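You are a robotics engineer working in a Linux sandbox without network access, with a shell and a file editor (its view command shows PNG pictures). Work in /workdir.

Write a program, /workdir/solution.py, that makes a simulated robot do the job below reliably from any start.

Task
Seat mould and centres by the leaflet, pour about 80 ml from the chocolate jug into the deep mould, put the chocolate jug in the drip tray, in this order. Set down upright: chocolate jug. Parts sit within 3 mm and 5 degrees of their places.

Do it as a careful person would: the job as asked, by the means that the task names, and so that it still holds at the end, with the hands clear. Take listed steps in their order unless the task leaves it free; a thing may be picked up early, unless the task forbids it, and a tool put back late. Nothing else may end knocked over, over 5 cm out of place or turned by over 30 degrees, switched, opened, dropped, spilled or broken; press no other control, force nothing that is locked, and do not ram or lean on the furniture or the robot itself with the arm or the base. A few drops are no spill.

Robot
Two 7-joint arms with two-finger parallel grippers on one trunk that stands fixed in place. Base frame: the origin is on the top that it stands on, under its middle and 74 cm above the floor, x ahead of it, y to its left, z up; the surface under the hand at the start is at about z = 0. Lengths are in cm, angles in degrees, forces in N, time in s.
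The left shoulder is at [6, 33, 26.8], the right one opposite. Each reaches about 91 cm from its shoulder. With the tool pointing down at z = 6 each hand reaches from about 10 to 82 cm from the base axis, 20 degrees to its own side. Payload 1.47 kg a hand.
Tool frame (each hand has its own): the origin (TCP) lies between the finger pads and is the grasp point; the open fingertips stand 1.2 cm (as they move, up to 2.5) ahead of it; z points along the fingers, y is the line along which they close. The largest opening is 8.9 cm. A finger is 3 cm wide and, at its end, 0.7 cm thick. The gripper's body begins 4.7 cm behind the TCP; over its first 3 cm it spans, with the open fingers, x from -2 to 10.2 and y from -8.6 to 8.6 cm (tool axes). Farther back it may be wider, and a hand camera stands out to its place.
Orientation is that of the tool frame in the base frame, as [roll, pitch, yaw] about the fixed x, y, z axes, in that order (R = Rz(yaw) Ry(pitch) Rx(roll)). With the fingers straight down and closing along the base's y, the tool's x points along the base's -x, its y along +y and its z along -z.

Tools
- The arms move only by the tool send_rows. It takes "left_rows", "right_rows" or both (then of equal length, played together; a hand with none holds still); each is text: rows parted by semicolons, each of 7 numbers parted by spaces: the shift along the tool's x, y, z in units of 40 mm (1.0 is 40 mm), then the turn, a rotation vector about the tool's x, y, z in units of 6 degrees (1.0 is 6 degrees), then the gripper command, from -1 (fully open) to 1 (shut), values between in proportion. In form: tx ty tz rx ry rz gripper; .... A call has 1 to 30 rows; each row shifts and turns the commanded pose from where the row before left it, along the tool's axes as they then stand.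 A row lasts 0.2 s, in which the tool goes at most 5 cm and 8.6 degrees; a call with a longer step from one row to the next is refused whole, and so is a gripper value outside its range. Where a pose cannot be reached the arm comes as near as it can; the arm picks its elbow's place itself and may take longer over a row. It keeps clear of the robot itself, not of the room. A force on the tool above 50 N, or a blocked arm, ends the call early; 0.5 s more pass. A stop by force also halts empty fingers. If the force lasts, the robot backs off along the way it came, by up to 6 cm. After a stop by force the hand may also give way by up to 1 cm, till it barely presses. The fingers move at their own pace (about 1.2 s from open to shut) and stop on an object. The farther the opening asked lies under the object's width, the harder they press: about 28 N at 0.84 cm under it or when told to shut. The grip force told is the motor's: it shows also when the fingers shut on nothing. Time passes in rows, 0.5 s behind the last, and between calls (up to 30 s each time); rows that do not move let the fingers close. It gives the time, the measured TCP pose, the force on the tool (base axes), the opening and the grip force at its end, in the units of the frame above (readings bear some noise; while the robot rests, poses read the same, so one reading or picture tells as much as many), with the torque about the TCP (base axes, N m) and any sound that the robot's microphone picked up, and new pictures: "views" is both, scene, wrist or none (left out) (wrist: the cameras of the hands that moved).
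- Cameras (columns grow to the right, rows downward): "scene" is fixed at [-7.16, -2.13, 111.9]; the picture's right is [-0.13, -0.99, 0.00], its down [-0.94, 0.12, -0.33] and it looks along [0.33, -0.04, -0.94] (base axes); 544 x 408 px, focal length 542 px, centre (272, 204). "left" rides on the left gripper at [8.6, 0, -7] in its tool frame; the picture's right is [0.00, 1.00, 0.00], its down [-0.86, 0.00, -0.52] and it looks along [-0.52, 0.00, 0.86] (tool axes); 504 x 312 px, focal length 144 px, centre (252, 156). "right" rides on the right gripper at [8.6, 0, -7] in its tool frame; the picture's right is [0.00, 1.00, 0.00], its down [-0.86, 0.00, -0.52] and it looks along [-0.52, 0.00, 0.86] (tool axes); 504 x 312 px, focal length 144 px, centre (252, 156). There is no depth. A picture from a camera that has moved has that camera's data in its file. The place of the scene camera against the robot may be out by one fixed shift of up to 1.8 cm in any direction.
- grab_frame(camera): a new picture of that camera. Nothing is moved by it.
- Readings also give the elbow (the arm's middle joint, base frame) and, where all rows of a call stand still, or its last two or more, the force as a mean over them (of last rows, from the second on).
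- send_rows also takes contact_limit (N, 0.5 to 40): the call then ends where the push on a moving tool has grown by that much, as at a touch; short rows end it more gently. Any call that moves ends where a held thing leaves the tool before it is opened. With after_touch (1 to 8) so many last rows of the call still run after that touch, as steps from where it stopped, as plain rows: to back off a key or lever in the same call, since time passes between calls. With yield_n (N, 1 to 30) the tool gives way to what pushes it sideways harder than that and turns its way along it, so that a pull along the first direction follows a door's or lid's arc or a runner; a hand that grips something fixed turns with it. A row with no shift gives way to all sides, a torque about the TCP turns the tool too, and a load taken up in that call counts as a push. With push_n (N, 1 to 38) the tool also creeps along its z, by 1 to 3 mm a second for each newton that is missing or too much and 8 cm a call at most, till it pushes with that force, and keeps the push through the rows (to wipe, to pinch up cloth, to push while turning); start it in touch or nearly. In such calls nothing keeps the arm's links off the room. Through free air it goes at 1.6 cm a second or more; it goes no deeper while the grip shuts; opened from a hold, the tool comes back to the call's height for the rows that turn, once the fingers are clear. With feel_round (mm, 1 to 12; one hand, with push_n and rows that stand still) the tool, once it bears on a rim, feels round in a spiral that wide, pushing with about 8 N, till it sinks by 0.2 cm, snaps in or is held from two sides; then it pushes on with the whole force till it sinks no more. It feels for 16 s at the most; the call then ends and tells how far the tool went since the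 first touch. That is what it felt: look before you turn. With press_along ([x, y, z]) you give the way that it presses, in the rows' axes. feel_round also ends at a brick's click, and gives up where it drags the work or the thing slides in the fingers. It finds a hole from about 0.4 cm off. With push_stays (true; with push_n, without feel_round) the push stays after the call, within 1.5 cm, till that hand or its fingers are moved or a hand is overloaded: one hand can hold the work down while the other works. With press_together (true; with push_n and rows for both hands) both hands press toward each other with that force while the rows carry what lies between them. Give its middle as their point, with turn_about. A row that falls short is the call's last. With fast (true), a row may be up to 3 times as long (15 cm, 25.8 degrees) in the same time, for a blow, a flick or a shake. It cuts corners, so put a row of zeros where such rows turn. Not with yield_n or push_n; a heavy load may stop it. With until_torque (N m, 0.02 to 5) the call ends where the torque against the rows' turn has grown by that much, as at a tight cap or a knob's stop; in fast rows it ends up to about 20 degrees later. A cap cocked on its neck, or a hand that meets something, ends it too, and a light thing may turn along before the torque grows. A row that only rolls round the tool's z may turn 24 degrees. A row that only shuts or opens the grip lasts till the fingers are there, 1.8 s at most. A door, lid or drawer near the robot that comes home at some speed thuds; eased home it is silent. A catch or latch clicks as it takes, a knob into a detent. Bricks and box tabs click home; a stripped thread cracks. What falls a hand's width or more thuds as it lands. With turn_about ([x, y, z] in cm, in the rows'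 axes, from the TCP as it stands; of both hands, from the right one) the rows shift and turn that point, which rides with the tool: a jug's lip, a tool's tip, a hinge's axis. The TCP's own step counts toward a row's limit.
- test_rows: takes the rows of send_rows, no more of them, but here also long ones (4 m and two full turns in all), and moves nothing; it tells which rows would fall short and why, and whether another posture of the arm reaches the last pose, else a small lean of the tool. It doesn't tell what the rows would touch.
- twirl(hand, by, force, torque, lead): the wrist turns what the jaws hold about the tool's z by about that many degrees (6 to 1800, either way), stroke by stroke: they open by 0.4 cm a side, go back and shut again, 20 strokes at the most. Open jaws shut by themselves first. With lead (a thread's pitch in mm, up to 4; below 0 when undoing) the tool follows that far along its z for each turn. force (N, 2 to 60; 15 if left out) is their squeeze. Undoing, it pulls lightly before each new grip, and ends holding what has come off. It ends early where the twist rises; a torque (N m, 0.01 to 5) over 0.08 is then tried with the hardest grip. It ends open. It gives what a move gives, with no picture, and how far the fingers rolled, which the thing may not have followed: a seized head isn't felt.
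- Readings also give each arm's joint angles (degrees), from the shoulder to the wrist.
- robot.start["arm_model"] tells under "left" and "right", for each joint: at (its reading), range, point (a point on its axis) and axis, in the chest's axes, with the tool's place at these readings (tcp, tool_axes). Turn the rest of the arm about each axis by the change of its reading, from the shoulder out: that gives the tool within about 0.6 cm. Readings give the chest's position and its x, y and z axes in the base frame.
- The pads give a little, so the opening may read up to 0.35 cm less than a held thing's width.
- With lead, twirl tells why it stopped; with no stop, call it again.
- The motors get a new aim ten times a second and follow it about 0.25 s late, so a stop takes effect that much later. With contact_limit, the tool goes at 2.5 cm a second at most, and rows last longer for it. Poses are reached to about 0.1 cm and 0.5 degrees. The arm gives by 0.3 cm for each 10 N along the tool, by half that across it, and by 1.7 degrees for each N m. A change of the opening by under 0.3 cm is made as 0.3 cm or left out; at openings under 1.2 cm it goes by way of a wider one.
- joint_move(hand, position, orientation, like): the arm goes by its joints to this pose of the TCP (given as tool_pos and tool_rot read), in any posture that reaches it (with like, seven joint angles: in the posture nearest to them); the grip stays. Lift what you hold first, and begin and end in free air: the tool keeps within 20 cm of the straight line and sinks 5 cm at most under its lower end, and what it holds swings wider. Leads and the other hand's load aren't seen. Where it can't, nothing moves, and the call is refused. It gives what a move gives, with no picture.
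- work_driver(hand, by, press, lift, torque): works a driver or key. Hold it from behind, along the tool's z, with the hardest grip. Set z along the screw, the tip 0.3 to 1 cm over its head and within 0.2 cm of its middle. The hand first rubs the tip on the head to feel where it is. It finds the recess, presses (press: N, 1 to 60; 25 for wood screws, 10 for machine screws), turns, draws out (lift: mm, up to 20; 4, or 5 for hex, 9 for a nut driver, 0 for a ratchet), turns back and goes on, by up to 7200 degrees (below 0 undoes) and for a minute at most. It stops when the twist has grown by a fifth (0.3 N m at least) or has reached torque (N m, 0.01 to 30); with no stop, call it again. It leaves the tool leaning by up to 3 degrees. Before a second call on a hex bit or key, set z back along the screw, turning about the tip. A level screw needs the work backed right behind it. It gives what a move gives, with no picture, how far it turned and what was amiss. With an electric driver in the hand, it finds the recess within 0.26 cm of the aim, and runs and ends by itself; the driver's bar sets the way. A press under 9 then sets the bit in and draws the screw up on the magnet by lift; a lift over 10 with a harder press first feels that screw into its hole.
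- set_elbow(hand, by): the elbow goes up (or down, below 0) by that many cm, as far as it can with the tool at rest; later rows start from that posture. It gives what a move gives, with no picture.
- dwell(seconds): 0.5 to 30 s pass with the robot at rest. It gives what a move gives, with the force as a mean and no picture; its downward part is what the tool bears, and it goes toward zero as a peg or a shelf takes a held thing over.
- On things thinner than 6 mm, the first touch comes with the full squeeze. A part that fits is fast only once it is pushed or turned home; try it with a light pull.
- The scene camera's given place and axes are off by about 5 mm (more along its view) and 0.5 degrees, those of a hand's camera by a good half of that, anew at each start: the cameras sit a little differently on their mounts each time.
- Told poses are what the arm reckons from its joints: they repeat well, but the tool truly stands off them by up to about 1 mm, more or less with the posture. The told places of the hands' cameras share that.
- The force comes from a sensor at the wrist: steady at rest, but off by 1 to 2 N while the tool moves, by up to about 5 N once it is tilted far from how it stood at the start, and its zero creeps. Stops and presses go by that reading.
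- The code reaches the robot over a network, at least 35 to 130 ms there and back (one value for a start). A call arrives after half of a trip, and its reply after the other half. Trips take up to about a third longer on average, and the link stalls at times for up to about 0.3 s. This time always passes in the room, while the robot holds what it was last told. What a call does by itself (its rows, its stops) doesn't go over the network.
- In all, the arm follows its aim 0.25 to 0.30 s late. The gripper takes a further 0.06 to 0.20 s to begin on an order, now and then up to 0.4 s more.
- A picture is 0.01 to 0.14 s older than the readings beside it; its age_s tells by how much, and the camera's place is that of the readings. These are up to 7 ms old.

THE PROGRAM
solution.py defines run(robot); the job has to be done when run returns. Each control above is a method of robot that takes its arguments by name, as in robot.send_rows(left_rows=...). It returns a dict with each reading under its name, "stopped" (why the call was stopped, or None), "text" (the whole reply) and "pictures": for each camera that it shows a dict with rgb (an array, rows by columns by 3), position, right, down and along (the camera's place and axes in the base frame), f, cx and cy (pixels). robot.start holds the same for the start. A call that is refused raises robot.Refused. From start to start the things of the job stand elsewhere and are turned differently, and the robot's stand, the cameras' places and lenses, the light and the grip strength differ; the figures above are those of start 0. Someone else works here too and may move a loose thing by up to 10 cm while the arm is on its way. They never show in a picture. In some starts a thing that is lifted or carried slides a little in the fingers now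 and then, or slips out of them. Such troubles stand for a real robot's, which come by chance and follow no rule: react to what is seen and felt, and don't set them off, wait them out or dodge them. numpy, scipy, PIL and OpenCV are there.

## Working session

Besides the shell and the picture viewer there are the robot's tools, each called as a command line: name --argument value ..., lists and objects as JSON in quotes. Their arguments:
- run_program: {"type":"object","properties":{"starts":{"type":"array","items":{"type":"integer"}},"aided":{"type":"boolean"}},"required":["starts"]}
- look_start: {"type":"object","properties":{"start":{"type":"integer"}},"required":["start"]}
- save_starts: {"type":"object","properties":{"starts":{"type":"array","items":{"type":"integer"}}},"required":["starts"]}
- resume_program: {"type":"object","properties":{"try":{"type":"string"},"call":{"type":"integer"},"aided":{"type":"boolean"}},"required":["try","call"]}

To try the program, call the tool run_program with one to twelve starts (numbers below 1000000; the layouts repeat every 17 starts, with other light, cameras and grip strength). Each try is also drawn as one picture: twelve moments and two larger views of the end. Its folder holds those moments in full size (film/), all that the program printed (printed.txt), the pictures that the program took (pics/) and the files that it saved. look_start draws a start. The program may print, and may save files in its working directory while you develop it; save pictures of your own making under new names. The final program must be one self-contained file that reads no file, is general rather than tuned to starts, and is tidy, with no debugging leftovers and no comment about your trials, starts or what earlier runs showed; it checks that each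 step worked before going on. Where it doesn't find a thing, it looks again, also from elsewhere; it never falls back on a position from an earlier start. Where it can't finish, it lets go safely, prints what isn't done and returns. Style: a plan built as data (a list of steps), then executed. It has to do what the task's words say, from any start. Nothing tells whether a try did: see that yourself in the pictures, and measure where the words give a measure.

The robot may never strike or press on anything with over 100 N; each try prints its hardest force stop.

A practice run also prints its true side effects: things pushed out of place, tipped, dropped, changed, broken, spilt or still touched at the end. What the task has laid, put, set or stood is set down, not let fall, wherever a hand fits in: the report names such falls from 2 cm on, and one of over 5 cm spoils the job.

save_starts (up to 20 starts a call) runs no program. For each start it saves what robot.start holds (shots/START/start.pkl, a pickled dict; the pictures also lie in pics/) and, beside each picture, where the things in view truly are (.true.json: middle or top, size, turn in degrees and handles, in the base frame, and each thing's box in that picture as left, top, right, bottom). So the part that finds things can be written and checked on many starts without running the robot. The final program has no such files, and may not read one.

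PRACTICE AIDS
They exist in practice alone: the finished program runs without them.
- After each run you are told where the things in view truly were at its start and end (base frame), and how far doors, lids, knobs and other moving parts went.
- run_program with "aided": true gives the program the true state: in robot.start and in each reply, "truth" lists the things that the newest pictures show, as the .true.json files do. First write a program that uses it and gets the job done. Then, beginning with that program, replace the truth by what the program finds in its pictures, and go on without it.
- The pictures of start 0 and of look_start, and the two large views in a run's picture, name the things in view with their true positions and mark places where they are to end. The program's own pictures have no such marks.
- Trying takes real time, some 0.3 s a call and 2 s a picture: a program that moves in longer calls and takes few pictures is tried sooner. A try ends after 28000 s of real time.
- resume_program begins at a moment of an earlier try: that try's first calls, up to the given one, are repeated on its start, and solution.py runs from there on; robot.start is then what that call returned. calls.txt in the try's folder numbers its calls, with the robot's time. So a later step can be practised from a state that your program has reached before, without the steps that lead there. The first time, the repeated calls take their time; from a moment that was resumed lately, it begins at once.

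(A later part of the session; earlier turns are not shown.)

```bash
cd /workdir && ls && wc -l src/*.py
```

```text
__pycache__
build.sh
dev
pics
py
runs
shots
sol.py
solution.py
src
start0
   26 src/00_head.py
  236 src/10_geometry.py
  125 src/20_things.py
   78 src/30_views.py
  211 src/32_finding.py
  190 src/34_fitting.py
  352 src/40_arms.py
  246 src/50_bench.py
   68 src/55_handling.py
   79 src/60_mould.py
  195 src/62_centres.py
  191 src/64_jug.py
   57 src/90_plan.py
 2054 total
```

```bash
cd /workdir && cat src/00_head.py src/10_geometry.py src/20_things.py src/30_views.py
```

```text
"""Makes a batch of chocolates with a two-armed robot.

The mould and the centres are seated as the leaflet shows, chocolate is poured
over them, and the jug is stood in the drip tray. Everything is found with the
hand cameras. Lengths are in cm, angles in degrees, forces in N, volumes in ml.
"""

import itertools
from collections import Counter
from contextlib import suppress
from dataclasses import dataclass, replace
from functools import cached_property

import cv2
import numpy as np
from scipy.ndimage import map_coordinates
from scipy.optimize import brentq, least_squares
from scipy.spatial.transform import Rotation


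class Setback(Exception):
    """An attempt did not work out."""


class Blocked(Setback):
    """A move was given up before it began."""
# ---------------------------------------------------------------- geometry

X, Y, Z = np.eye(3)


def turn(axis, angle):
    """Rotation matrices about unit axes; both arguments may be batches."""
    axis = np.asarray(axis, float)
    angle = np.radians(np.asarray(angle, float))[..., None, None]
    cross = np.cross(np.eye(3), axis[..., None, :])
    return np.eye(3) + np.sin(angle) * cross + (1 - np.cos(angle)) * (cross @ cross)


def spin(vector):
    """The rotation matrix of a rotation vector."""
    return Rotation.from_rotvec(vector, degrees=True).as_matrix()


def length(v):
    return np.linalg.norm(v, axis=-1)


def unit(v):
    return np.asarray(v, float) / np.maximum(length(v), 1e-9)[..., None]


def dot(a, b):
    return (a * b).sum(-1)


def wrap(angle, period=360.0):
    return (angle + period / 2) % period - period / 2


def toward(heading):
    """The level unit vector (or vectors) of a heading."""
    angle = np.radians(heading)
    return np.stack([np.cos(angle), np.sin(angle), 0 * angle], -1)


def bearing(v):
    return float(np.degrees(np.arctan2(v[1], v[0])))


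def at_height(point, z):
    return np.array([point[0], point[1], z], float)


def apart(a, b):
    """The level distance between two points."""
    return float(np.hypot(a[0] - b[0], a[1] - b[1]))


def angle_about(axis, a, b):
    """The turn about an axis that brings a nearest to b."""
    return np.degrees(np.arctan2(dot(axis, np.cross(a, b)), dot(a, b) - dot(axis, a) * dot(axis, b)))


def turns_giving(axis, a, b, value):
    """Both turns of a about an axis after which a . b equals value; nan where there is none."""
    fixed = dot(axis, a) * dot(axis, b)
    size = np.hypot(dot(axis, np.cross(a, b)), dot(a, b) - fixed)
    with np.errstate(invalid="ignore", divide="ignore"):
        spread = np.degrees(np.arccos((value - fixed) / size))
    middle = angle_about(axis, a, b)
    return np.stack([middle + spread, middle - spread])


@dataclass(frozen=True, eq=False)
class Frame:
    """A rigid placement: an origin and axes (the columns of rot)."""

    pos: np.ndarray
    rot: np.ndarray

    @staticmethod
    def level(pos, yaw):
        return Frame(np.asarray(pos, float), turn(Z, yaw))

    @property
    def yaw(self):
        return bearing(self.rot[:, 0])

    @property
    def tilt(self):
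        return float(np.degrees(np.arccos(np.clip(self.rot[2, 2], -1, 1))))

    def out(self, points):
        return np.asarray(points, float) @ self.rot.T + self.pos

    def into(self, points):
        return (np.asarray(points, float) - self.pos) @ self.rot

    def __matmul__(self, other):
        return Frame(self.out(other.pos), self.rot @ other.rot)

    def inverse(self):
        return Frame(-self.pos @ self.rot, self.rot.T)

    def nudged(self, change):
        """Shifted by change[:3] and turned by change[3:], both in its own axes."""
        return self @ Frame(change[:3], spin(change[3:]))


ORIGIN = Frame.level(np.zeros(3), 0)


@dataclass(frozen=True, eq=False)
class Pose:
    """A tool pose whose fingers close along a level line.

    The camera's side faces `heading`. At pitch 0 the fingers point down; a
    positive pitch swings them toward the heading, with the camera on top.
    """

    pos: np.ndarray
    heading: float
    pitch: float = 0.0

    @staticmethod
    def of(frame):
        heading = bearing(frame.rot[:, 1]) + 90
        along = frame.rot[:, 2]
        return Pose(frame.pos, heading, float(np.degrees(np.arctan2(along @ toward(heading), -along[2]))))

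    @cached_property
    def frame(self):
        return Frame(self.pos, turn(Z, self.heading) @ np.diag([1.0, -1.0, -1.0]) @ turn(Y, self.pitch))

    def moved(self, shift):
        return replace(self, pos=self.pos + shift)

    def raised(self, by):
        return self.moved(by * Z)

    def backed(self, by):
        return self.moved(-by * self.frame.rot[:, 2])


def pose_with(point, place, heading, pitch=0.0):
    """The pose that has a point given in tool axes at a place."""
    place = np.asarray(place, float)
    return Pose(place - Pose(np.zeros(3), heading, pitch).frame.out(point), heading, pitch)


class Kinematics:
    """One arm's joints, from the robot's own model of them."""

    def __init__(self, start, hand):
        model = start["arm_model"][hand]
        chest, origin = np.array(start["chest axes"]), np.array(start["chest position"])
        self.zero = np.array(model["at"])
        self.low, self.high = np.array(model["range"]).T
        self.point = np.array(model["point"]) @ chest + origin
        self.axis = unit(np.array(model["axis"]) @ chest)
        self.tcp = np.array(model["tcp"]) @ chest + origin
        self.rot = Rotation.from_matrix((np.array(model["tool_axes"]) @ chest).T).as_matrix()
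        self.shoulder = self.point[0]
        self.side = np.sign(self.shoulder[1])

    def chain(self, q):
        """For a batch of postures: the joints' and the TCP's places, and how each link is turned."""
        rots, places = [np.tile(np.eye(3), (len(q), 1, 1))], [np.tile(self.shoulder, (len(q), 1))]
        for j, link in enumerate(np.diff([*self.point, self.tcp], axis=0)):
            rots.append(rots[-1] @ turn(self.axis[j], q[:, j] - self.zero[j]))
            places.append(places[-1] + rots[-1] @ link)
        return np.stack(places, 1), np.stack(rots[1:], 1)

    def tools(self, q):
        places, rots = self.chain(q)
        return [Frame(place, rot @ self.rot) for place, rot in zip(places[:, 7], rots[:, 6])]

    def links(self, q):
        """Centres of spheres of LINK_RADIUS that cover the arm; its elbow and wrist stand out on the outer side."""
        places, rots = self.chain(q)
        top, elbow, wrist = places[:, 2], places[:, 3], places[:, 4]
        elbow_out, wrist_out = (self.side * rots[:, j] @ self.axis[j] for j in (3, 5))
        fore = rots[:, 4] @ (self.axis[4] * np.sign(self.axis[4] @ (self.point[4] - self.point[3])))
        return np.stack([top, elbow, elbow + 8 * elbow_out, wrist - 26 * fore + 7 * elbow_out, wrist - 18 * fore,
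                         wrist - 9 * fore + 4.5 * wrist_out, wrist + 5.5 * wrist_out, wrist], 1)

    def track(self, q, frames):
        """The postures that the arm goes through in rows: it moves its joints as little as it can."""
        postures = []
        for frame in frames:
            for _ in range(2):
                places, rots = (part[0] for part in self.chain(q[None]))
                axes = np.einsum("jab,jb->ja", rots, self.axis)
                rates = np.hstack([np.radians(np.cross(axes, places[7] - places[:7])), axes]).T
                miss = Rotation.from_matrix(frame.rot @ (rots[6] @ self.rot).T).as_rotvec(degrees=True)
                q = q + np.linalg.lstsq(rates, np.r_[frame.pos - places[7], miss], rcond=1e-3)[0]
            postures.append(q)
        return np.array(postures)

    def postures(self, tool):
        """Postures that give a tool frame, sampled more finely near the easiest and where the upper arm is upright."""
        coarse = self.solve(tool, np.arange(self.low[6], self.high[6], 3.0))
        if not len(coarse):
            return coarse
        middles = coarse[[self.strain(coarse).argmin(), abs(coarse[:, 1]).argmin()], 6]
        return np.concatenate([coarse, self.solve(tool, np.add.outer(middles, np.arange(-3, 3, 0.2)).ravel())])

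    def solve(self, tool, last_joint):
        """All postures within the joints' ranges that give a tool frame, for some angles of the last joint."""
        a, elbow, wrist = self.axis, self.point[3], self.point[5]
        d7 = last_joint - self.zero[6]
        whole = tool.rot @ self.rot.T
        six = whole @ turn(a[6], -d7)
        reach = tool.pos + whole @ (self.point[6] - self.tcp) + six @ (wrist - self.point[6]) - self.shoulder
        fore, upper = wrist - elbow, elbow - self.shoulder
        d4 = turns_giving(a[3], fore, upper, (dot(reach, reach) - fore @ fore - upper @ upper) / 2)
        d4 = np.where(abs(wrap(d4[0] + self.zero[3] - 100)) < abs(wrap(d4[1] + self.zero[3] - 100)), *d4)
        bend = turn(a[3], d4)
        line, aim = unit(upper + bend @ fore), unit(reach)
        normal = unit(np.cross(line, aim))
        swing = turn(normal, angle_about(normal, line, aim))
        three = turn(aim, turns_giving(aim, swing @ bend @ a[4], six @ a[5], a[4] @ a[5])) @ swing
        rest = np.swapaxes(three @ bend, -1, -2) @ six
        d5 = angle_about(a[4], a[5], rest @ a[5])
        d6 = angle_about(a[5], a[4], turn(a[4], -d5) @ rest @ a[4])
        d2 = turns_giving(a[1], a[2], a[0], dot(three @ a[2], a[0]))
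        d1 = angle_about(a[0], turn(a[1], d2) @ a[2], three @ a[2])
        d3 = angle_about(a[2], a[1], turn(a[1], -d2) @ turn(a[0], -d1) @ three @ a[1])
        q = np.stack(np.broadcast_arrays(d1, d2, d3, d4, d5, d6, d7), -1).reshape(-1, 7) + self.zero
        middle = (self.low + self.high) / 2
        q = wrap(q - middle) + middle
        return q[self.slack(q).min(1, initial=np.inf) > 5]

    def slack(self, q):
        return np.minimum(q - self.low, self.high - q)

    def strain(self, q):
        """How far postures are from an easy one: elbow up, no joint near its end, arm neither stretched nor folded."""
        return ((q[..., 2] / 70) ** 2 + (q[..., 4] / 90) ** 2 + (q[..., 6] / 150) ** 4
                + 2 * np.exp(-self.slack(q) / 10).sum(-1)
                + np.exp((35 - q[..., 3]) / 10) + np.exp((q[..., 3] - 170) / 4))
# ---------------------------------------------------------------- the things and the hand


@dataclass(frozen=True)
class Prism:
    """A rounded rectangle about (x, y), drawn out from low to high; a cylinder if the corners take up the sides."""

    long: float
    wide: float
    low: float
    high: float
    corner: float = 0.0
    x: float = 0.0
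    y: float = 0.0

    @property
    def core(self):
        return np.array([self.long, self.wide]) / 2 - self.corner

    def distance(self, points):
        """Signed distance from the surface, negative inside."""
        over = abs(points[..., :2] - (self.x, self.y)) - self.core
        side = length(np.maximum(over, 0)) + np.minimum(over.max(-1), 0) - self.corner
        cap = np.maximum(self.low - points[..., 2], points[..., 2] - self.high)
        return np.hypot(np.maximum(side, 0), np.maximum(cap, 0)) + np.minimum(np.maximum(side, cap), 0)

    def outline(self, step):
        """Points round the rectangle at z = 0, anticlockwise, and their outward normals."""
        corners = np.array([[1, -1], [1, 1], [-1, 1], [-1, -1], [1, -1]]) * self.core
        points, headings = [], []
        for side, (a, b) in enumerate(zip(corners, corners[1:])):
            straight, bent = round(length(b - a) / step), round(self.corner * np.pi / 2 / step)
            points += [a + (b - a) * (i + 0.5) / straight for i in range(straight)] + [b] * bent
            headings += [90.0 * side] * straight + [90 * (side + (i + 0.5) / bent) for i in range(bent)]
        normals = toward(np.array(headings))
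        return np.pad(np.array(points) + (self.x, self.y), ((0, 0), (0, 1))) + self.corner * normals, normals

    def skin(self, step):
        """Points on the lower and upper edge."""
        points = self.outline(step)[0]
        return np.concatenate([points + self.low * Z, points + self.high * Z])


def cylinder(radius, low, high):
    return Prism(2 * radius, 2 * radius, low, high, radius)


@dataclass(eq=False)
class Thing:
    name: str
    frame: Frame
    parts: tuple

    @cached_property
    def radius(self):
        return max(length(np.array([abs(p.x) + p.long / 2, abs(p.y) + p.wide / 2, max(-p.low, p.high)]))
                   for p in self.parts)

    def distance(self, points):
        local = self.frame.into(points)
        return np.min([part.distance(local) for part in self.parts], 0)


TABLE = "table"
CENTRE = cylinder(1.05, -1.0, 1.0)
BOARD = Prism(22.0, 17.0, 0.0, 0.8, 0.3)
TRAY = Prism(12.0, 10.0, 0.0, 1.35, 2.0)
TRAY_FLOOR = 0.4
CARRIER = Prism(25.0, 17.0, 0.0, 0.55)
CARRIER_BARS = Prism(21.4, 14.0, 0.0, 1.4)
MOULD = Prism(19.8, 12.0, 0.0, 1.9)
MOULD_TABS = Prism(23.8, 3.5, 1.6, 1.9, 1.0)
MOULD_REST = Prism(19.4, 12.0, 0.0, 2.0)
CAVITY = Prism(3.8, 2.8, 0.35, 1.5)
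CAVITIES = {(row, column): replace(CAVITY, x=4.6 * (column - 1.5), y=3.6 * (1 - row))
            for row in range(3) for column in range(4)}
JUG = cylinder(2.85, 0.0, 8.5)
JUG_BORE, JUG_FLOOR, SPOUT_LENGTH = 2.75, 0.1, 0.84
JUG_SPOUT = Prism(2.0, 2.0, 7.0, 8.5, 1.0, x=2.7)
JUG_HANDLE = Prism(3.6, 0.8, 2.4, 7.8, x=-4.6)
SHEET = Prism(42.0, 29.7, -0.1, 0.0, y=14.85)
SHEET_LEAN = Frame(np.zeros(3), turn(X, 61))
DRAWING_SCALE = 0.555  # of the leaflet's view from above
STEP_ICONS = ((-4.1, 19.2), (6.2, 19.2), (-24.3, 6.0))  # from the middle of that view
SHEET_STAND = Prism(42.0, 29.7, -14.0, 0.0, y=14.85)
WALL = Prism(60.0, 400.0, 0.0, 200.0, x=30.0)
TRUNK = (cylinder(5.2, 0, 8), Prism(17.4, 6.2, 7.8, 10.6, 0.5, x=-1.5), Prism(20.0, 5.0, 10, 110, 2.0, x=-8.0))
ARM_BASE = (cylinder(6.6, 0, 2), cylinder(5.2, 0, 32))

MOULD_WALLS = (replace(MOULD, high=CAVITY.high),
               *(replace(MOULD, wide=0.4, y=side * 5.8) for side in (1, -1)),
               *(replace(MOULD_TABS, long=2.4, x=side * 10.7) for side in (1, -1)),
               *(replace(MOULD, long=0.4, x=side * 9.7) for side in (1, -1)))
PARTS = {"board": (BOARD,), "tray": (TRAY,), "carrier": (CARRIER, CARRIER_BARS), "mould": MOULD_WALLS,
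         "jug": (JUG, JUG_SPOUT, JUG_HANDLE), "leaflet": (SHEET_STAND,)}

LINK_RADIUS = 5.0
FULL_OPENING = 8.89
FINGER_WIDTH = 3.0
CAMERA_PLACE = np.array([8.6, 0.0, -7.0])
SIGHT_LINE = turn(Y, -10) @ Z


def fingertip(opening):
    """How far the fingertips stand ahead of the TCP."""
    return float(np.interp(opening, [0.0, 2.0, 3.2, 4.4, 5.7, FULL_OPENING], [2.53, 2.54, 2.49, 2.38, 2.18, 1.25]))


def grid(xs, ys, zs, *rest):
    return np.array([(*point, *rest) for point in itertools.product(xs, ys, zs)], float)


def hand_spheres(opening):
    """Spheres (x, y, z, radius) in tool axes that cover the hand; those of the bulky parts include a margin."""
    tip, inner = fingertip(opening), opening / 2
    across = np.linspace(-FINGER_WIDTH / 2, FINGER_WIDTH / 2, 5)
    finger = np.concatenate([grid(across, [inner, inner + 0.7], [tip, tip - 0.9], 0.0),
                             grid(across[::2], [inner + 0.1, inner + 1.2], [tip - 2.0, tip - 3.4], 0.1),
                             grid([-0.8, 0.8], [inner + 1.5], [tip - 5.0], 1.3),
                             grid([-0.6, 0.6], [inner / 2 + 4.0], [-4.6], 1.6)])
    return np.concatenate([finger, finger * [1, -1, 1, 1],
                           grid([0], np.linspace(-6.6, 6.6, 7), [-7.0], 2.7),
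                           [(8.6, 0, -7.2, 2.9), (7.0, 0, -10.0, 2.0), (5.5, 0, -13.0, 2.0)],
                           grid([0], [-2.5, 2.5], [-10.5], 4.0),
                           grid([0], [0], [-15.0, -19.0, -24.0], LINK_RADIUS)])
# ---------------------------------------------------------------- pictures


class Camera:
    """What has been learnt of a hand camera: its mounting error and how it shows the table's colour."""

    def __init__(self):
        self.error = np.zeros(6)
        self.table = None


def hand_hulls(opening):
    """Convex pieces, in tool axes, that hide the scene from the hand's own camera."""
    tip, inner = fingertip(opening), opening / 2
    blade = grid([-1.5, 1.5], [inner, inner + 0.7], [tip, tip - 4.0])
    back = grid([-1.5, 1.5], [inner + 0.3, inner + 1.35], [tip - 1.9, tip - 5.5])
    link = np.concatenate([grid([-1.5, 1.8], [inner + 0.7, inner + 2.3], [tip - 4.0]),
                           grid([-1.5, 1.8], [min(inner + 0.7, 1.5 + inner / 2), 7.0 + inner / 2], [-6.0])])
    body = grid([-2.0, 2.1], [-7.0, 7.0], [-4.6, -8.0])
    return [piece * (1, side, 1) for piece in (blade, back, link) for side in (1, -1)] + [body]


class View:
    """A picture from a hand camera, with its colours told relative to the table's."""

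    def __init__(self, picture, camera, tool, opening):
        axes = np.array([picture["right"], picture["down"], picture["along"]]).T
        self.told = Frame(np.array(picture["position"]), Rotation.from_matrix(axes).as_matrix())
        self.focal, self.middle = picture["f"], np.array([picture["cx"], picture["cy"]]) - 0.5
        self.camera, self.tool, self.opening = camera, tool, opening
        self.rgb, self.images = picture["rgb"], {}
        if camera.table is None:
            camera.table = self.table_colour()

    def table_colour(self):
        """The commonest strong colour on the plane in front of the robot."""
        pixels = self.project(grid(range(14, 56), range(-44, 45), [0.0]))
        colours = self.sample(self.rgb, pixels[self.shows(pixels)]) + 4
        strength = np.log(colours.max(1) / colours.min(1))
        return np.median(colours[abs(strength - np.percentile(strength, 75)) < 0.15], 0)

    @property
    def frame(self):
        return self.told.nudged(self.camera.error)

    @property
    def colours(self):
        return ((self.rgb + 4.0) / self.camera.table).astype(np.float32)

    def filtered(self, cue):
        if cue not in self.images:
            self.images[cue] = cue(self.colours)
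        return self.images[cue]

    def project(self, points, error=None):
        local = (self.frame if error is None else self.told.nudged(error)).into(points)
        return local[..., :2] / np.maximum(local[..., 2:], 0.05) * self.focal + self.middle

    def cover(self, hulls, margin=2):
        """A mask of the pixels that some convex pieces take up."""
        mask = np.zeros(self.rgb.shape[:2], np.uint8)
        for hull in hulls:
            cv2.fillConvexPoly(mask, cv2.convexHull(self.project(hull).round().astype(np.int32)), 1)
        return cv2.dilate(mask, np.ones((2 * margin + 1,) * 2, np.uint8)) > 0

    @cached_property
    def unhidden(self):
        return ~self.cover([self.tool.out(hull) for hull in hand_hulls(self.opening)])

    @staticmethod
    def sample(image, pixels):
        spots = [pixels[..., 1], pixels[..., 0]]
        if image.ndim == 2:
            return map_coordinates(image, spots, float, 1)
        return np.stack([map_coordinates(image[..., k], spots, float, 1) for k in range(image.shape[2])], -1)

    def shows(self, pixels):
        return self.sample(self.unhidden.view(np.uint8), pixels) > 0.99
```

```bash
cd /workdir && cat src/32_finding.py src/34_fitting.py
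```

```text
# ---------------------------------------------------------------- finding things

WHITE_HUE = np.array([-0.46, -0.70])


def ramp(value, zero, one):
    return np.clip((value - zero) / (one - zero), 0, 1)


def paleness(colours):
    """0 for the table's hue and 1 for white, whatever the shade."""
    logs = np.log(np.maximum(colours, 0.02))
    return (logs[..., :2] - logs[..., 1:]) @ WHITE_HUE / (WHITE_HUE @ WHITE_HUE)


def tint(colours):
    """0 for the table, for white and for any blend of the two; above that toward green, below toward pink."""
    return 1 - colours @ (0.735, 0.0, 0.265) / colours[..., 1]


def not_table(colours):
    return ramp(paleness(colours), 0.25, 0.55)


def pale(colours):
    return ramp(paleness(colours), 0.4, 0.7) * ramp(colours[..., 1], 0.45, 0.75)


def dark(colours):
    return np.maximum(ramp(paleness(colours), 0.12, 0.3) * ramp(colours[..., 1], 0.8, 0.55),
                      ramp(colours[..., 1], 0.4, 0.25))


def pink(colours):
    colours = smoothed(colours)
    return ramp(tint(colours), -0.07, -0.14) * ramp(paleness(colours), 0.3, 0.5) * ramp(colours[..., 0], 0.25, 0.4)


def green(colours):
    colours = smoothed(colours)
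    return ramp(tint(colours), 0.14, 0.22) * ramp(colours[..., 1], 0.25, 0.4)


def tan(colours):
    colours = smoothed(colours)
    return (np.interp(tint(colours), [0.015, 0.05, 0.14, 0.2], [0, 1, 1, 0]) * ramp(colours[..., 1], 0.35, 0.55)
            * np.interp(paleness(colours), [0.1, 0.25, 0.65, 0.85], [0, 1, 1, 0]))


def smoothed(image):
    return cv2.GaussianBlur(image, (0, 0), 0.7)


LOOKS = {"marzipan": green, "marshmallow": pink, "biscuit": tan}


class Chart:
    """A plan view of a rectangle of the table, or of another plane, made from pictures."""

    def __init__(self, views, low=(-12, -72), high=(108, 72), step=0.5, plane=ORIGIN):
        self.views, self.step, self.plane = views, step, plane
        self.points = np.stack(np.meshgrid(*(np.arange(a, b, step) for a, b in zip(low, high)), [0.0],
                                           indexing="ij"), -1)[:, :, 0]

    @staticmethod
    def around(views, point, reach, step):
        return Chart(views, point[:2] - reach, point[:2] + reach, step)

    def layer(self, looks, height):
        """How well the plane at a height has some looks: the median over the views, nan where none shows it."""
        layers = []
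        for view in self.views:
            pixels = view.project(self.plane.out(self.points + height * Z)).astype(np.float32)
            image = np.where(view.unhidden, view.filtered(looks), np.nan).astype(np.float32)
            layers.append(cv2.remap(image, pixels, None, cv2.INTER_LINEAR, borderValue=np.nan))
        ordered = np.sort(layers, 0)
        count = np.isfinite(ordered).sum(0)[None]
        return sum(np.take_along_axis(ordered, i, 0)[0] for i in (np.maximum(count - 1, 0) // 2, count // 2)) / 2

    def table(self):
        """The table, as far as the chart goes."""
        plain = cv2.erode((self.layer(not_table, 0.0) < 0.3).astype(np.uint8), np.ones((5, 5), np.uint8))
        patches = cv2.findContours(plain, cv2.RETR_EXTERNAL, cv2.CHAIN_APPROX_SIMPLE)[0]
        largest = max(map(cv2.contourArea, patches))
        columns, rows = np.concatenate([p for p in patches if cv2.contourArea(p) > largest / 4])[:, 0].T
        middle, size, yaw = cv2.minAreaRect(self.points[rows, columns, :2].astype(np.float32))
        return Thing("table", Frame.level([*middle, 0], yaw), (Prism(*np.add(size, 4 * self.step), -1.0, 0.0),))

    def walls(self, table):
        """A wall behind each edge of the table beyond which no floor shows."""
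        layer, top = self.layer(pale, 0.0), table.parts[0]
        for side, half in enumerate([top.long / 2, top.wide / 2] * 2):
            wall = Thing("wall", table.frame @ Frame.level((half + 1.2) * toward(90 * side), 90 * side), (WALL,))
            out, along, _ = np.moveaxis(wall.frame.into(self.points), -1, 0)
            strip = layer[(out > 1) & (out < 10) & (abs(along) < 35) & np.isfinite(layer)]
            if len(strip) > 200 and strip.mean() > 0.85 and toward(wall.frame.yaw)[0] > -0.5:
                yield wall

    def match(self, layer, stencil, reach, yaws, allowed=True):
        """The level frame at which a stencil (weights over points in its own axes) fits a layer best, and how well."""
        span = np.arange(-round(reach / self.step), round(reach / self.step) + 1) * self.step
        points = grid(span, span, [0.0]).reshape(len(span), len(span), 3)
        filled = np.nan_to_num(layer, nan=0.4).astype(np.float32)
        best = -np.inf, None
        for yaw in yaws:
            scores = cv2.filter2D(filled, -1, stencil(points @ turn(Z, yaw)), borderType=cv2.BORDER_REPLICATE)
            scores = np.where(allowed, scores, -np.inf)
            spot = np.unravel_index(scores.argmax(), scores.shape)
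            if scores[spot] > best[0]:
                best = scores[spot], Frame.level(self.points[spot], yaw)
        return best[1], best[0]

    def centres(self, allowed=True, height=2.0):
        """The kind and the place of every blob that could be a centre, the clearest of each kind first."""
        free = np.broadcast_to(allowed, self.points.shape[:2])
        for kind, looks in LOOKS.items():
            layer = np.nan_to_num(self.layer(looks, height)).astype(np.float32)
            peaks = cv2.GaussianBlur(layer, (0, 0), 0.7 / self.step)
            while (peaks * free).max() > 0.35:
                place = self.points.reshape(-1, 3)[(peaks * free).argmax()]
                reach = length(self.points - place)
                if layer[(reach > 2.0) & (reach < 3.0)].mean() < 0.35:
                    yield kind, np.average(self.points, (0, 1), layer * (reach < 1.7)) + height * Z
                free = free & (reach > 2.1 + 0.8 * (layer > 0.3))


def share(mask):
    return mask / max(mask.sum(), 1)


def flat_distance(parts, points):
    return np.min([replace(part, low=-99.0, high=99.0).distance(points) for part in parts], 0)


def patch_stencil(*parts, rim=1.5):
    """Counts a shape, above all its edge, for and the ring round it against."""
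    def stencil(points):
        gap = flat_distance(parts, points)
        inside = (share(gap < -0.2) + share((gap < -0.2) & (gap > -rim))) / 2
        return inside - share((gap > 0.3) & (gap < rim + 0.3))
    return stencil


def leaflet_stencil(points):
    """The foot of the sheet: something behind a line as long as it, bare table before it and at both ends."""
    u, v = abs(points[..., 0]) - SHEET.long / 2, points[..., 1]
    behind = (v > 0.2) & (v < 3.0)
    ends = share(behind & (u > 1.0) & (u < 4.0))
    return share(behind & (u < 0)) - 0.6 * share((u < 0) & (v < -0.2) & (v > -2.0)) - 0.4 * ends


@dataclass(frozen=True)
class Sign:
    """How a thing shows from above."""

    looks: object
    height: float
    stencil: object
    reach: float
    yaws: range
    least: float = 0.55


SIGNS = {
    "leaflet": Sign(not_table, 0.0, leaflet_stencil, 26, range(0, 360, 2), 0.7),
    "carrier": Sign(pale, 0.5, patch_stencil(CARRIER), 18, range(0, 180, 3)),
    "board": Sign(pale, 0.8, patch_stencil(BOARD), 17, range(0, 180, 3)),
    "tray": Sign(pale, 1.0, patch_stencil(TRAY), 11, range(0, 180, 4)),
    "mould": Sign(dark, 3.0, patch_stencil(MOULD, MOULD_TABS), 15, range(0, 180, 3), 0.45),
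    "jug": Sign(dark, 7.8, patch_stencil(JUG, JUG_HANDLE, rim=1.0), 8, range(0, 360, 8), 0.3),
}


def spot(name, chart, allowed=True):
    """The level frame at which a chart shows a thing, or None."""
    sign = SIGNS[name]
    frame, score = chart.match(chart.layer(sign.looks, sign.height), sign.stencil, sign.reach, sign.yaws, allowed)
    return frame if score > sign.least else None


def brightness(colours):
    return np.log(colours[..., 0] + colours[..., 1] + 0.1)


def read_leaflet(views, sheet):
    """The cavities with the kind of centre for each, in the order of the leaflet's steps."""
    chart = Chart(views, (-SHEET.long / 2, 0), (SHEET.long / 2 + 2, SHEET.wide), 0.12, sheet)
    marks = [replace(cylinder(0.4, 0, 0), x=cavity.x * DRAWING_SCALE, y=cavity.y * DRAWING_SCALE)
             for cavity in CAVITIES.values()]

    def dots(points):
        gap = flat_distance(marks, points)
        return share(gap < 0) - share((gap > 0.4) & (gap < 0.7))

    drawing, contrast = chart.match(chart.layer(brightness, 0.0), dots, 6.5, range(-6, 7, 2))
    layers = {kind: np.nan_to_num(chart.layer(looks, 0.0)).astype(np.float32) for kind, looks in LOOKS.items()}

    def kind_at(place, size, leeway):
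        near = length(drawing.into(chart.points) - (*place, 0)) < leeway
        scores = {kind: cv2.GaussianBlur(layer, (0, 0), size / 3 / chart.step)[near].max(initial=0)
                  for kind, layer in layers.items()}
        second, best = sorted(scores, key=scores.get)[-2:]
        if contrast < 0.3 or scores[best] < max(0.3, 1.2 * scores[second]):
            raise Setback("the leaflet cannot be read from here")
        return best

    pattern = {cavity: kind_at((mark.x, mark.y), 0.7, 0.15) for cavity, mark in zip(CAVITIES, marks)}
    order = [kind_at(place, 1.6, 2.0) for place in STEP_ICONS]
    if set(order) != set(pattern.values()):
        raise Setback("the leaflet's steps do not match its drawing")
    return sorted(pattern.items(), key=lambda item: order.index(item[1]))
# ---------------------------------------------------------------- measuring things

# Ways in which a fit may change a frame: shifts along and turns about its own axes.
FREE = np.eye(6)
LEVEL, ROUND, ROLLING = FREE[[0, 1, 5]], FREE[:5], FREE[1:4]
CAMERA_DOUBT = np.array([0.3, 0.3, 0.4, 0.35, 0.35, 0.35])
POSE_DOUBT = 0.04


def rim(prism, height, step=0.4):
    """Points round a prism at a height and the edge's direction there, with the outside on its right."""
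    points, normals = prism.outline(step)
    return points + height * Z, np.cross(Z, normals)


def silhouette(prism, eye, step=0.4, creases=False):
    """The outer edges of a prism as seen from an eye; with creases also the rest of the face that is turned to it."""
    points, normals = prism.outline(step)
    facing, along = dot(eye - points, normals) > 0, np.cross(Z, normals)
    edges = []
    for height, way, open_face in ((prism.high, 1, eye[2] > prism.high), (prism.low, -1, eye[2] < prism.low)):
        shown = (facing != open_face) | (creases and open_face)
        edges.append((points[shown] + height * Z, along[shown] * (way if open_face else -way)))
    if not prism.core.any() and facing.any():
        heights = np.arange(prism.low + step / 2, prism.high, step)[:, None] * Z
        spread = np.degrees(np.arccos(prism.corner / apart(eye, (0, 0))))
        edges += [(prism.corner * toward(bearing(eye) + way * spread) + heights, np.tile(way * Z, (len(heights), 1)))
                  for way in (1, -1)]
    return joined(edges)


def joined(edges):
    return tuple(np.concatenate(part) for part in zip(*edges))


def in_sight(points, eye, screens):
    """Which points are not behind one of some things."""
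    rays = points[:, None] + unit(eye - points)[:, None] * np.arange(0.4, 12, 0.4)[:, None]
    return np.all([np.ones(len(points), bool)] + [thing.distance(rays).min(1) > 0.1 for thing in screens], 0)


@dataclass(frozen=True)
class Shape:
    """What is fitted: edges(eye) in a thing's own axes, across which cue(colours) falls by at least `contrast`."""

    edges: object
    cue: object
    contrast: float


class Trace:
    """The edge points of a shape and where, within some pixels of the expected place, one view shows them."""

    def __init__(self, view, shape, frame, reach, screens=()):
        points, directions = shape.edges(frame.into(view.frame.pos))
        pixels = view.project(frame.out(points))
        along = unit(view.project(frame.out(points + 0.05 * directions)) - pixels)
        normals = along @ [[0, 1], [-1, 0]]
        shown = view.shows(pixels + 2 * normals) & view.shows(pixels - 2 * normals)
        shown &= in_sight(frame.out(points), view.frame.pos, screens)
        self.view, self.points, self.normals = view, points[shown], normals[shown]
        offsets = np.arange(-reach - 1.5, reach + 1.6, 0.5)
        lines = pixels[shown, None] + offsets[:, None] * self.normals[:, None]
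        image = view.filtered(shape.cue)
        profile = np.mean([view.sample(image, lines + side * along[shown, None]) for side in (-1, 0, 1)], 0)
        fall = profile[:, :-4] - profile[:, 4:]
        fall = (fall if fall.ndim == 2 else length(fall)) * view.shows(lines[:, 2:-2])
        peak = (fall * np.exp(-(offsets[2:-2] / reach) ** 2 / 2))[:, 1:-1].argmax(1) + 1
        before, top, after = (fall[np.arange(len(peak)), peak + i] for i in (-1, 0, 1))
        between = np.clip((after - before) / np.maximum(4 * top - 2 * before - 2 * after, 1e-6), -1, 1)
        self.found = pixels[shown] + (offsets[peak + 2] + between / 2)[:, None] * self.normals
        self.weights = ramp(top, shape.contrast / 2, shape.contrast)

    def misses(self, frame, error=None):
        return dot(self.view.project(frame.out(self.points), error) - self.found, self.normals)


@dataclass(frozen=True)
class Fit:
    """A measured frame, the share of the edges in sight that bear it out, and how many those are."""

    frame: Frame
    support: float
    count: int

    @staticmethod
    def of(frame, traces):
        hits = np.concatenate([trace.weights * ramp(abs(trace.misses(frame)), 1.4, 0.7) for trace in traces])
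        return Fit(frame, hits.sum() / max(len(hits), 1), len(hits))


def softened(misses, scale):
    """Residuals whose squares grow ever more slowly beyond a scale, so that stray edges count little."""
    return np.sign(misses) * scale * np.sqrt(np.log1p((misses / scale) ** 2))


def sliding(frame):
    """The ways of a level shift."""
    return np.pad(frame.rot[:2], ((0, 0), (0, 3)))


def fit(shape, frame, views, ways, reaches, screens=()):
    """Changes a frame in some ways until a shape's edges lie on the pictures', sought within ever fewer pixels."""
    for reach in reaches:
        traces = [Trace(view, shape, frame, reach, screens) for view in views]

        def residuals(change):
            moved = frame.nudged(change @ ways)
            return np.concatenate([*(trace.weights * softened(trace.misses(moved), reach / 4) for trace in traces),
                                   change @ ways * (1, 1, 1, 0.03, 0.03, 0.03)])

        frame = frame.nudged(least_squares(residuals, np.zeros(len(ways)), method="lm", xtol=1e-3).x @ ways)
    return Fit.of(frame, traces)


def calibrate(shape, frame, views):
    """Finds a camera's mounting error from views of one level thing; each may be off as the arm's pose may be."""
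    camera = views[0].camera
    for reach in (8, 4, 2):
        traces = [Trace(view, shape, frame, reach) for view in views]

        def residuals(values):
            moved, error, slips = frame.nudged(values[:3] @ LEVEL), values[3:9], values[9:].reshape(-1, 6)
            misses = [trace.weights * softened(trace.misses(moved, error + slip * POSE_DOUBT), reach / 4) / 0.5
                      for trace, slip in zip(traces, slips)]
            return np.concatenate([*misses, error / CAMERA_DOUBT, slips.ravel()])

        values = least_squares(residuals, np.r_[0, 0, 0, camera.error, np.zeros(6 * len(views))], method="lm").x
        frame, camera.error = frame.nudged(values[:3] @ LEVEL), values[3:9]
    return Fit.of(frame, traces)


def greyness(colours):
    return colours[..., 2] - colours[..., 0]


def darkness(colours):
    return -brightness(colours)


def shade_and_hue(colours):
    red, green, blue = np.moveaxis(np.log(colours + (0.1, 0.15, 0.25)), -1, 0)
    return np.stack([0.8 * green, 2 * (red - green), blue - green], -1)


def blueness(colours):
    return np.log(colours[..., 2] + 0.2)


def gloss(colours):
    return np.log((colours[..., 2] + 0.15) / (colours[..., 0] + 0.05))


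def jug_rim():
    """Both edges of the jug's bright rim, which runs out into the spout."""
    def ring(radius, angles):
        return toward(angles) * (radius + SPOUT_LENGTH * np.exp(-(angles / 21) ** 2))[:, None] + JUG.high * Z

    around = np.arange(-178.0, 180, 4)
    return joined((ring(radius, angles), way * unit(ring(radius, angles + 1) - ring(radius, angles - 1)))
                  for radius, angles, way in ((2.96, around, 1), (2.7, around[abs(around) > 40], -1)))


def flat_shape(edges, cue, contrast):
    return Shape(lambda eye: edges, cue, contrast)


SHAPES = {
    "carrier": flat_shape(rim(CARRIER, CARRIER.high, 0.8), greyness, 0.3),
    "mould": flat_shape(joined(rim(cavity, cavity.high, 0.7) for cavity in CAVITIES.values()), darkness, 0.2),
    "jug": flat_shape(jug_rim(), blueness, 0.3),
    "board": flat_shape(rim(BOARD, BOARD.high, 0.8), greyness, 0.3),
    "tray": flat_shape(rim(TRAY, TRAY.high, 0.5), greyness, 0.3),
    "centre": Shape(lambda eye: silhouette(cylinder(1.02, -0.95, 0.95), eye, 0.25, True), shade_and_hue, 0.25),
    "standing centre": Shape(lambda eye: silhouette(cylinder(1.02, -0.75, 1.0), eye, 0.25, True), shade_and_hue, 0.25),
}


def chocolate_level(view, jug):
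    """How high the chocolate stands in the jug, and how clearly: its surface is greyer than the wall that it meets."""
    eye, heights = jug.into(view.frame.pos), np.arange(JUG_FLOOR - 0.3, JUG.high - 1.5, 0.04)
    wall = JUG_BORE * toward(bearing(eye) + np.arange(110, 251, 2)) + heights[:, None, None] * Z
    mouth = wall + (JUG.high - wall[..., 2:]) / (eye[2] - wall[..., 2:]) * (eye - wall)
    pixels = view.project(jug.out(wall))
    up = unit(view.project(jug.out(wall + 0.1 * Z)) - pixels)
    shown = (length(mouth[..., :2]) < JUG_BORE - 0.3) & view.shows(pixels)
    below, above = (view.sample(view.filtered(gloss), pixels + way * up) for way in (-1, 1))
    steps = (np.clip(below - above, -0.4, 0.4) * shown).sum(1) / np.maximum(shown.sum(1), 40)
    weights = np.maximum(steps - 0.6 * steps.max(), 1e-9) * (abs(heights - heights[steps.argmax()]) < 0.7)
    return np.average(heights, weights=weights), steps.max()
```

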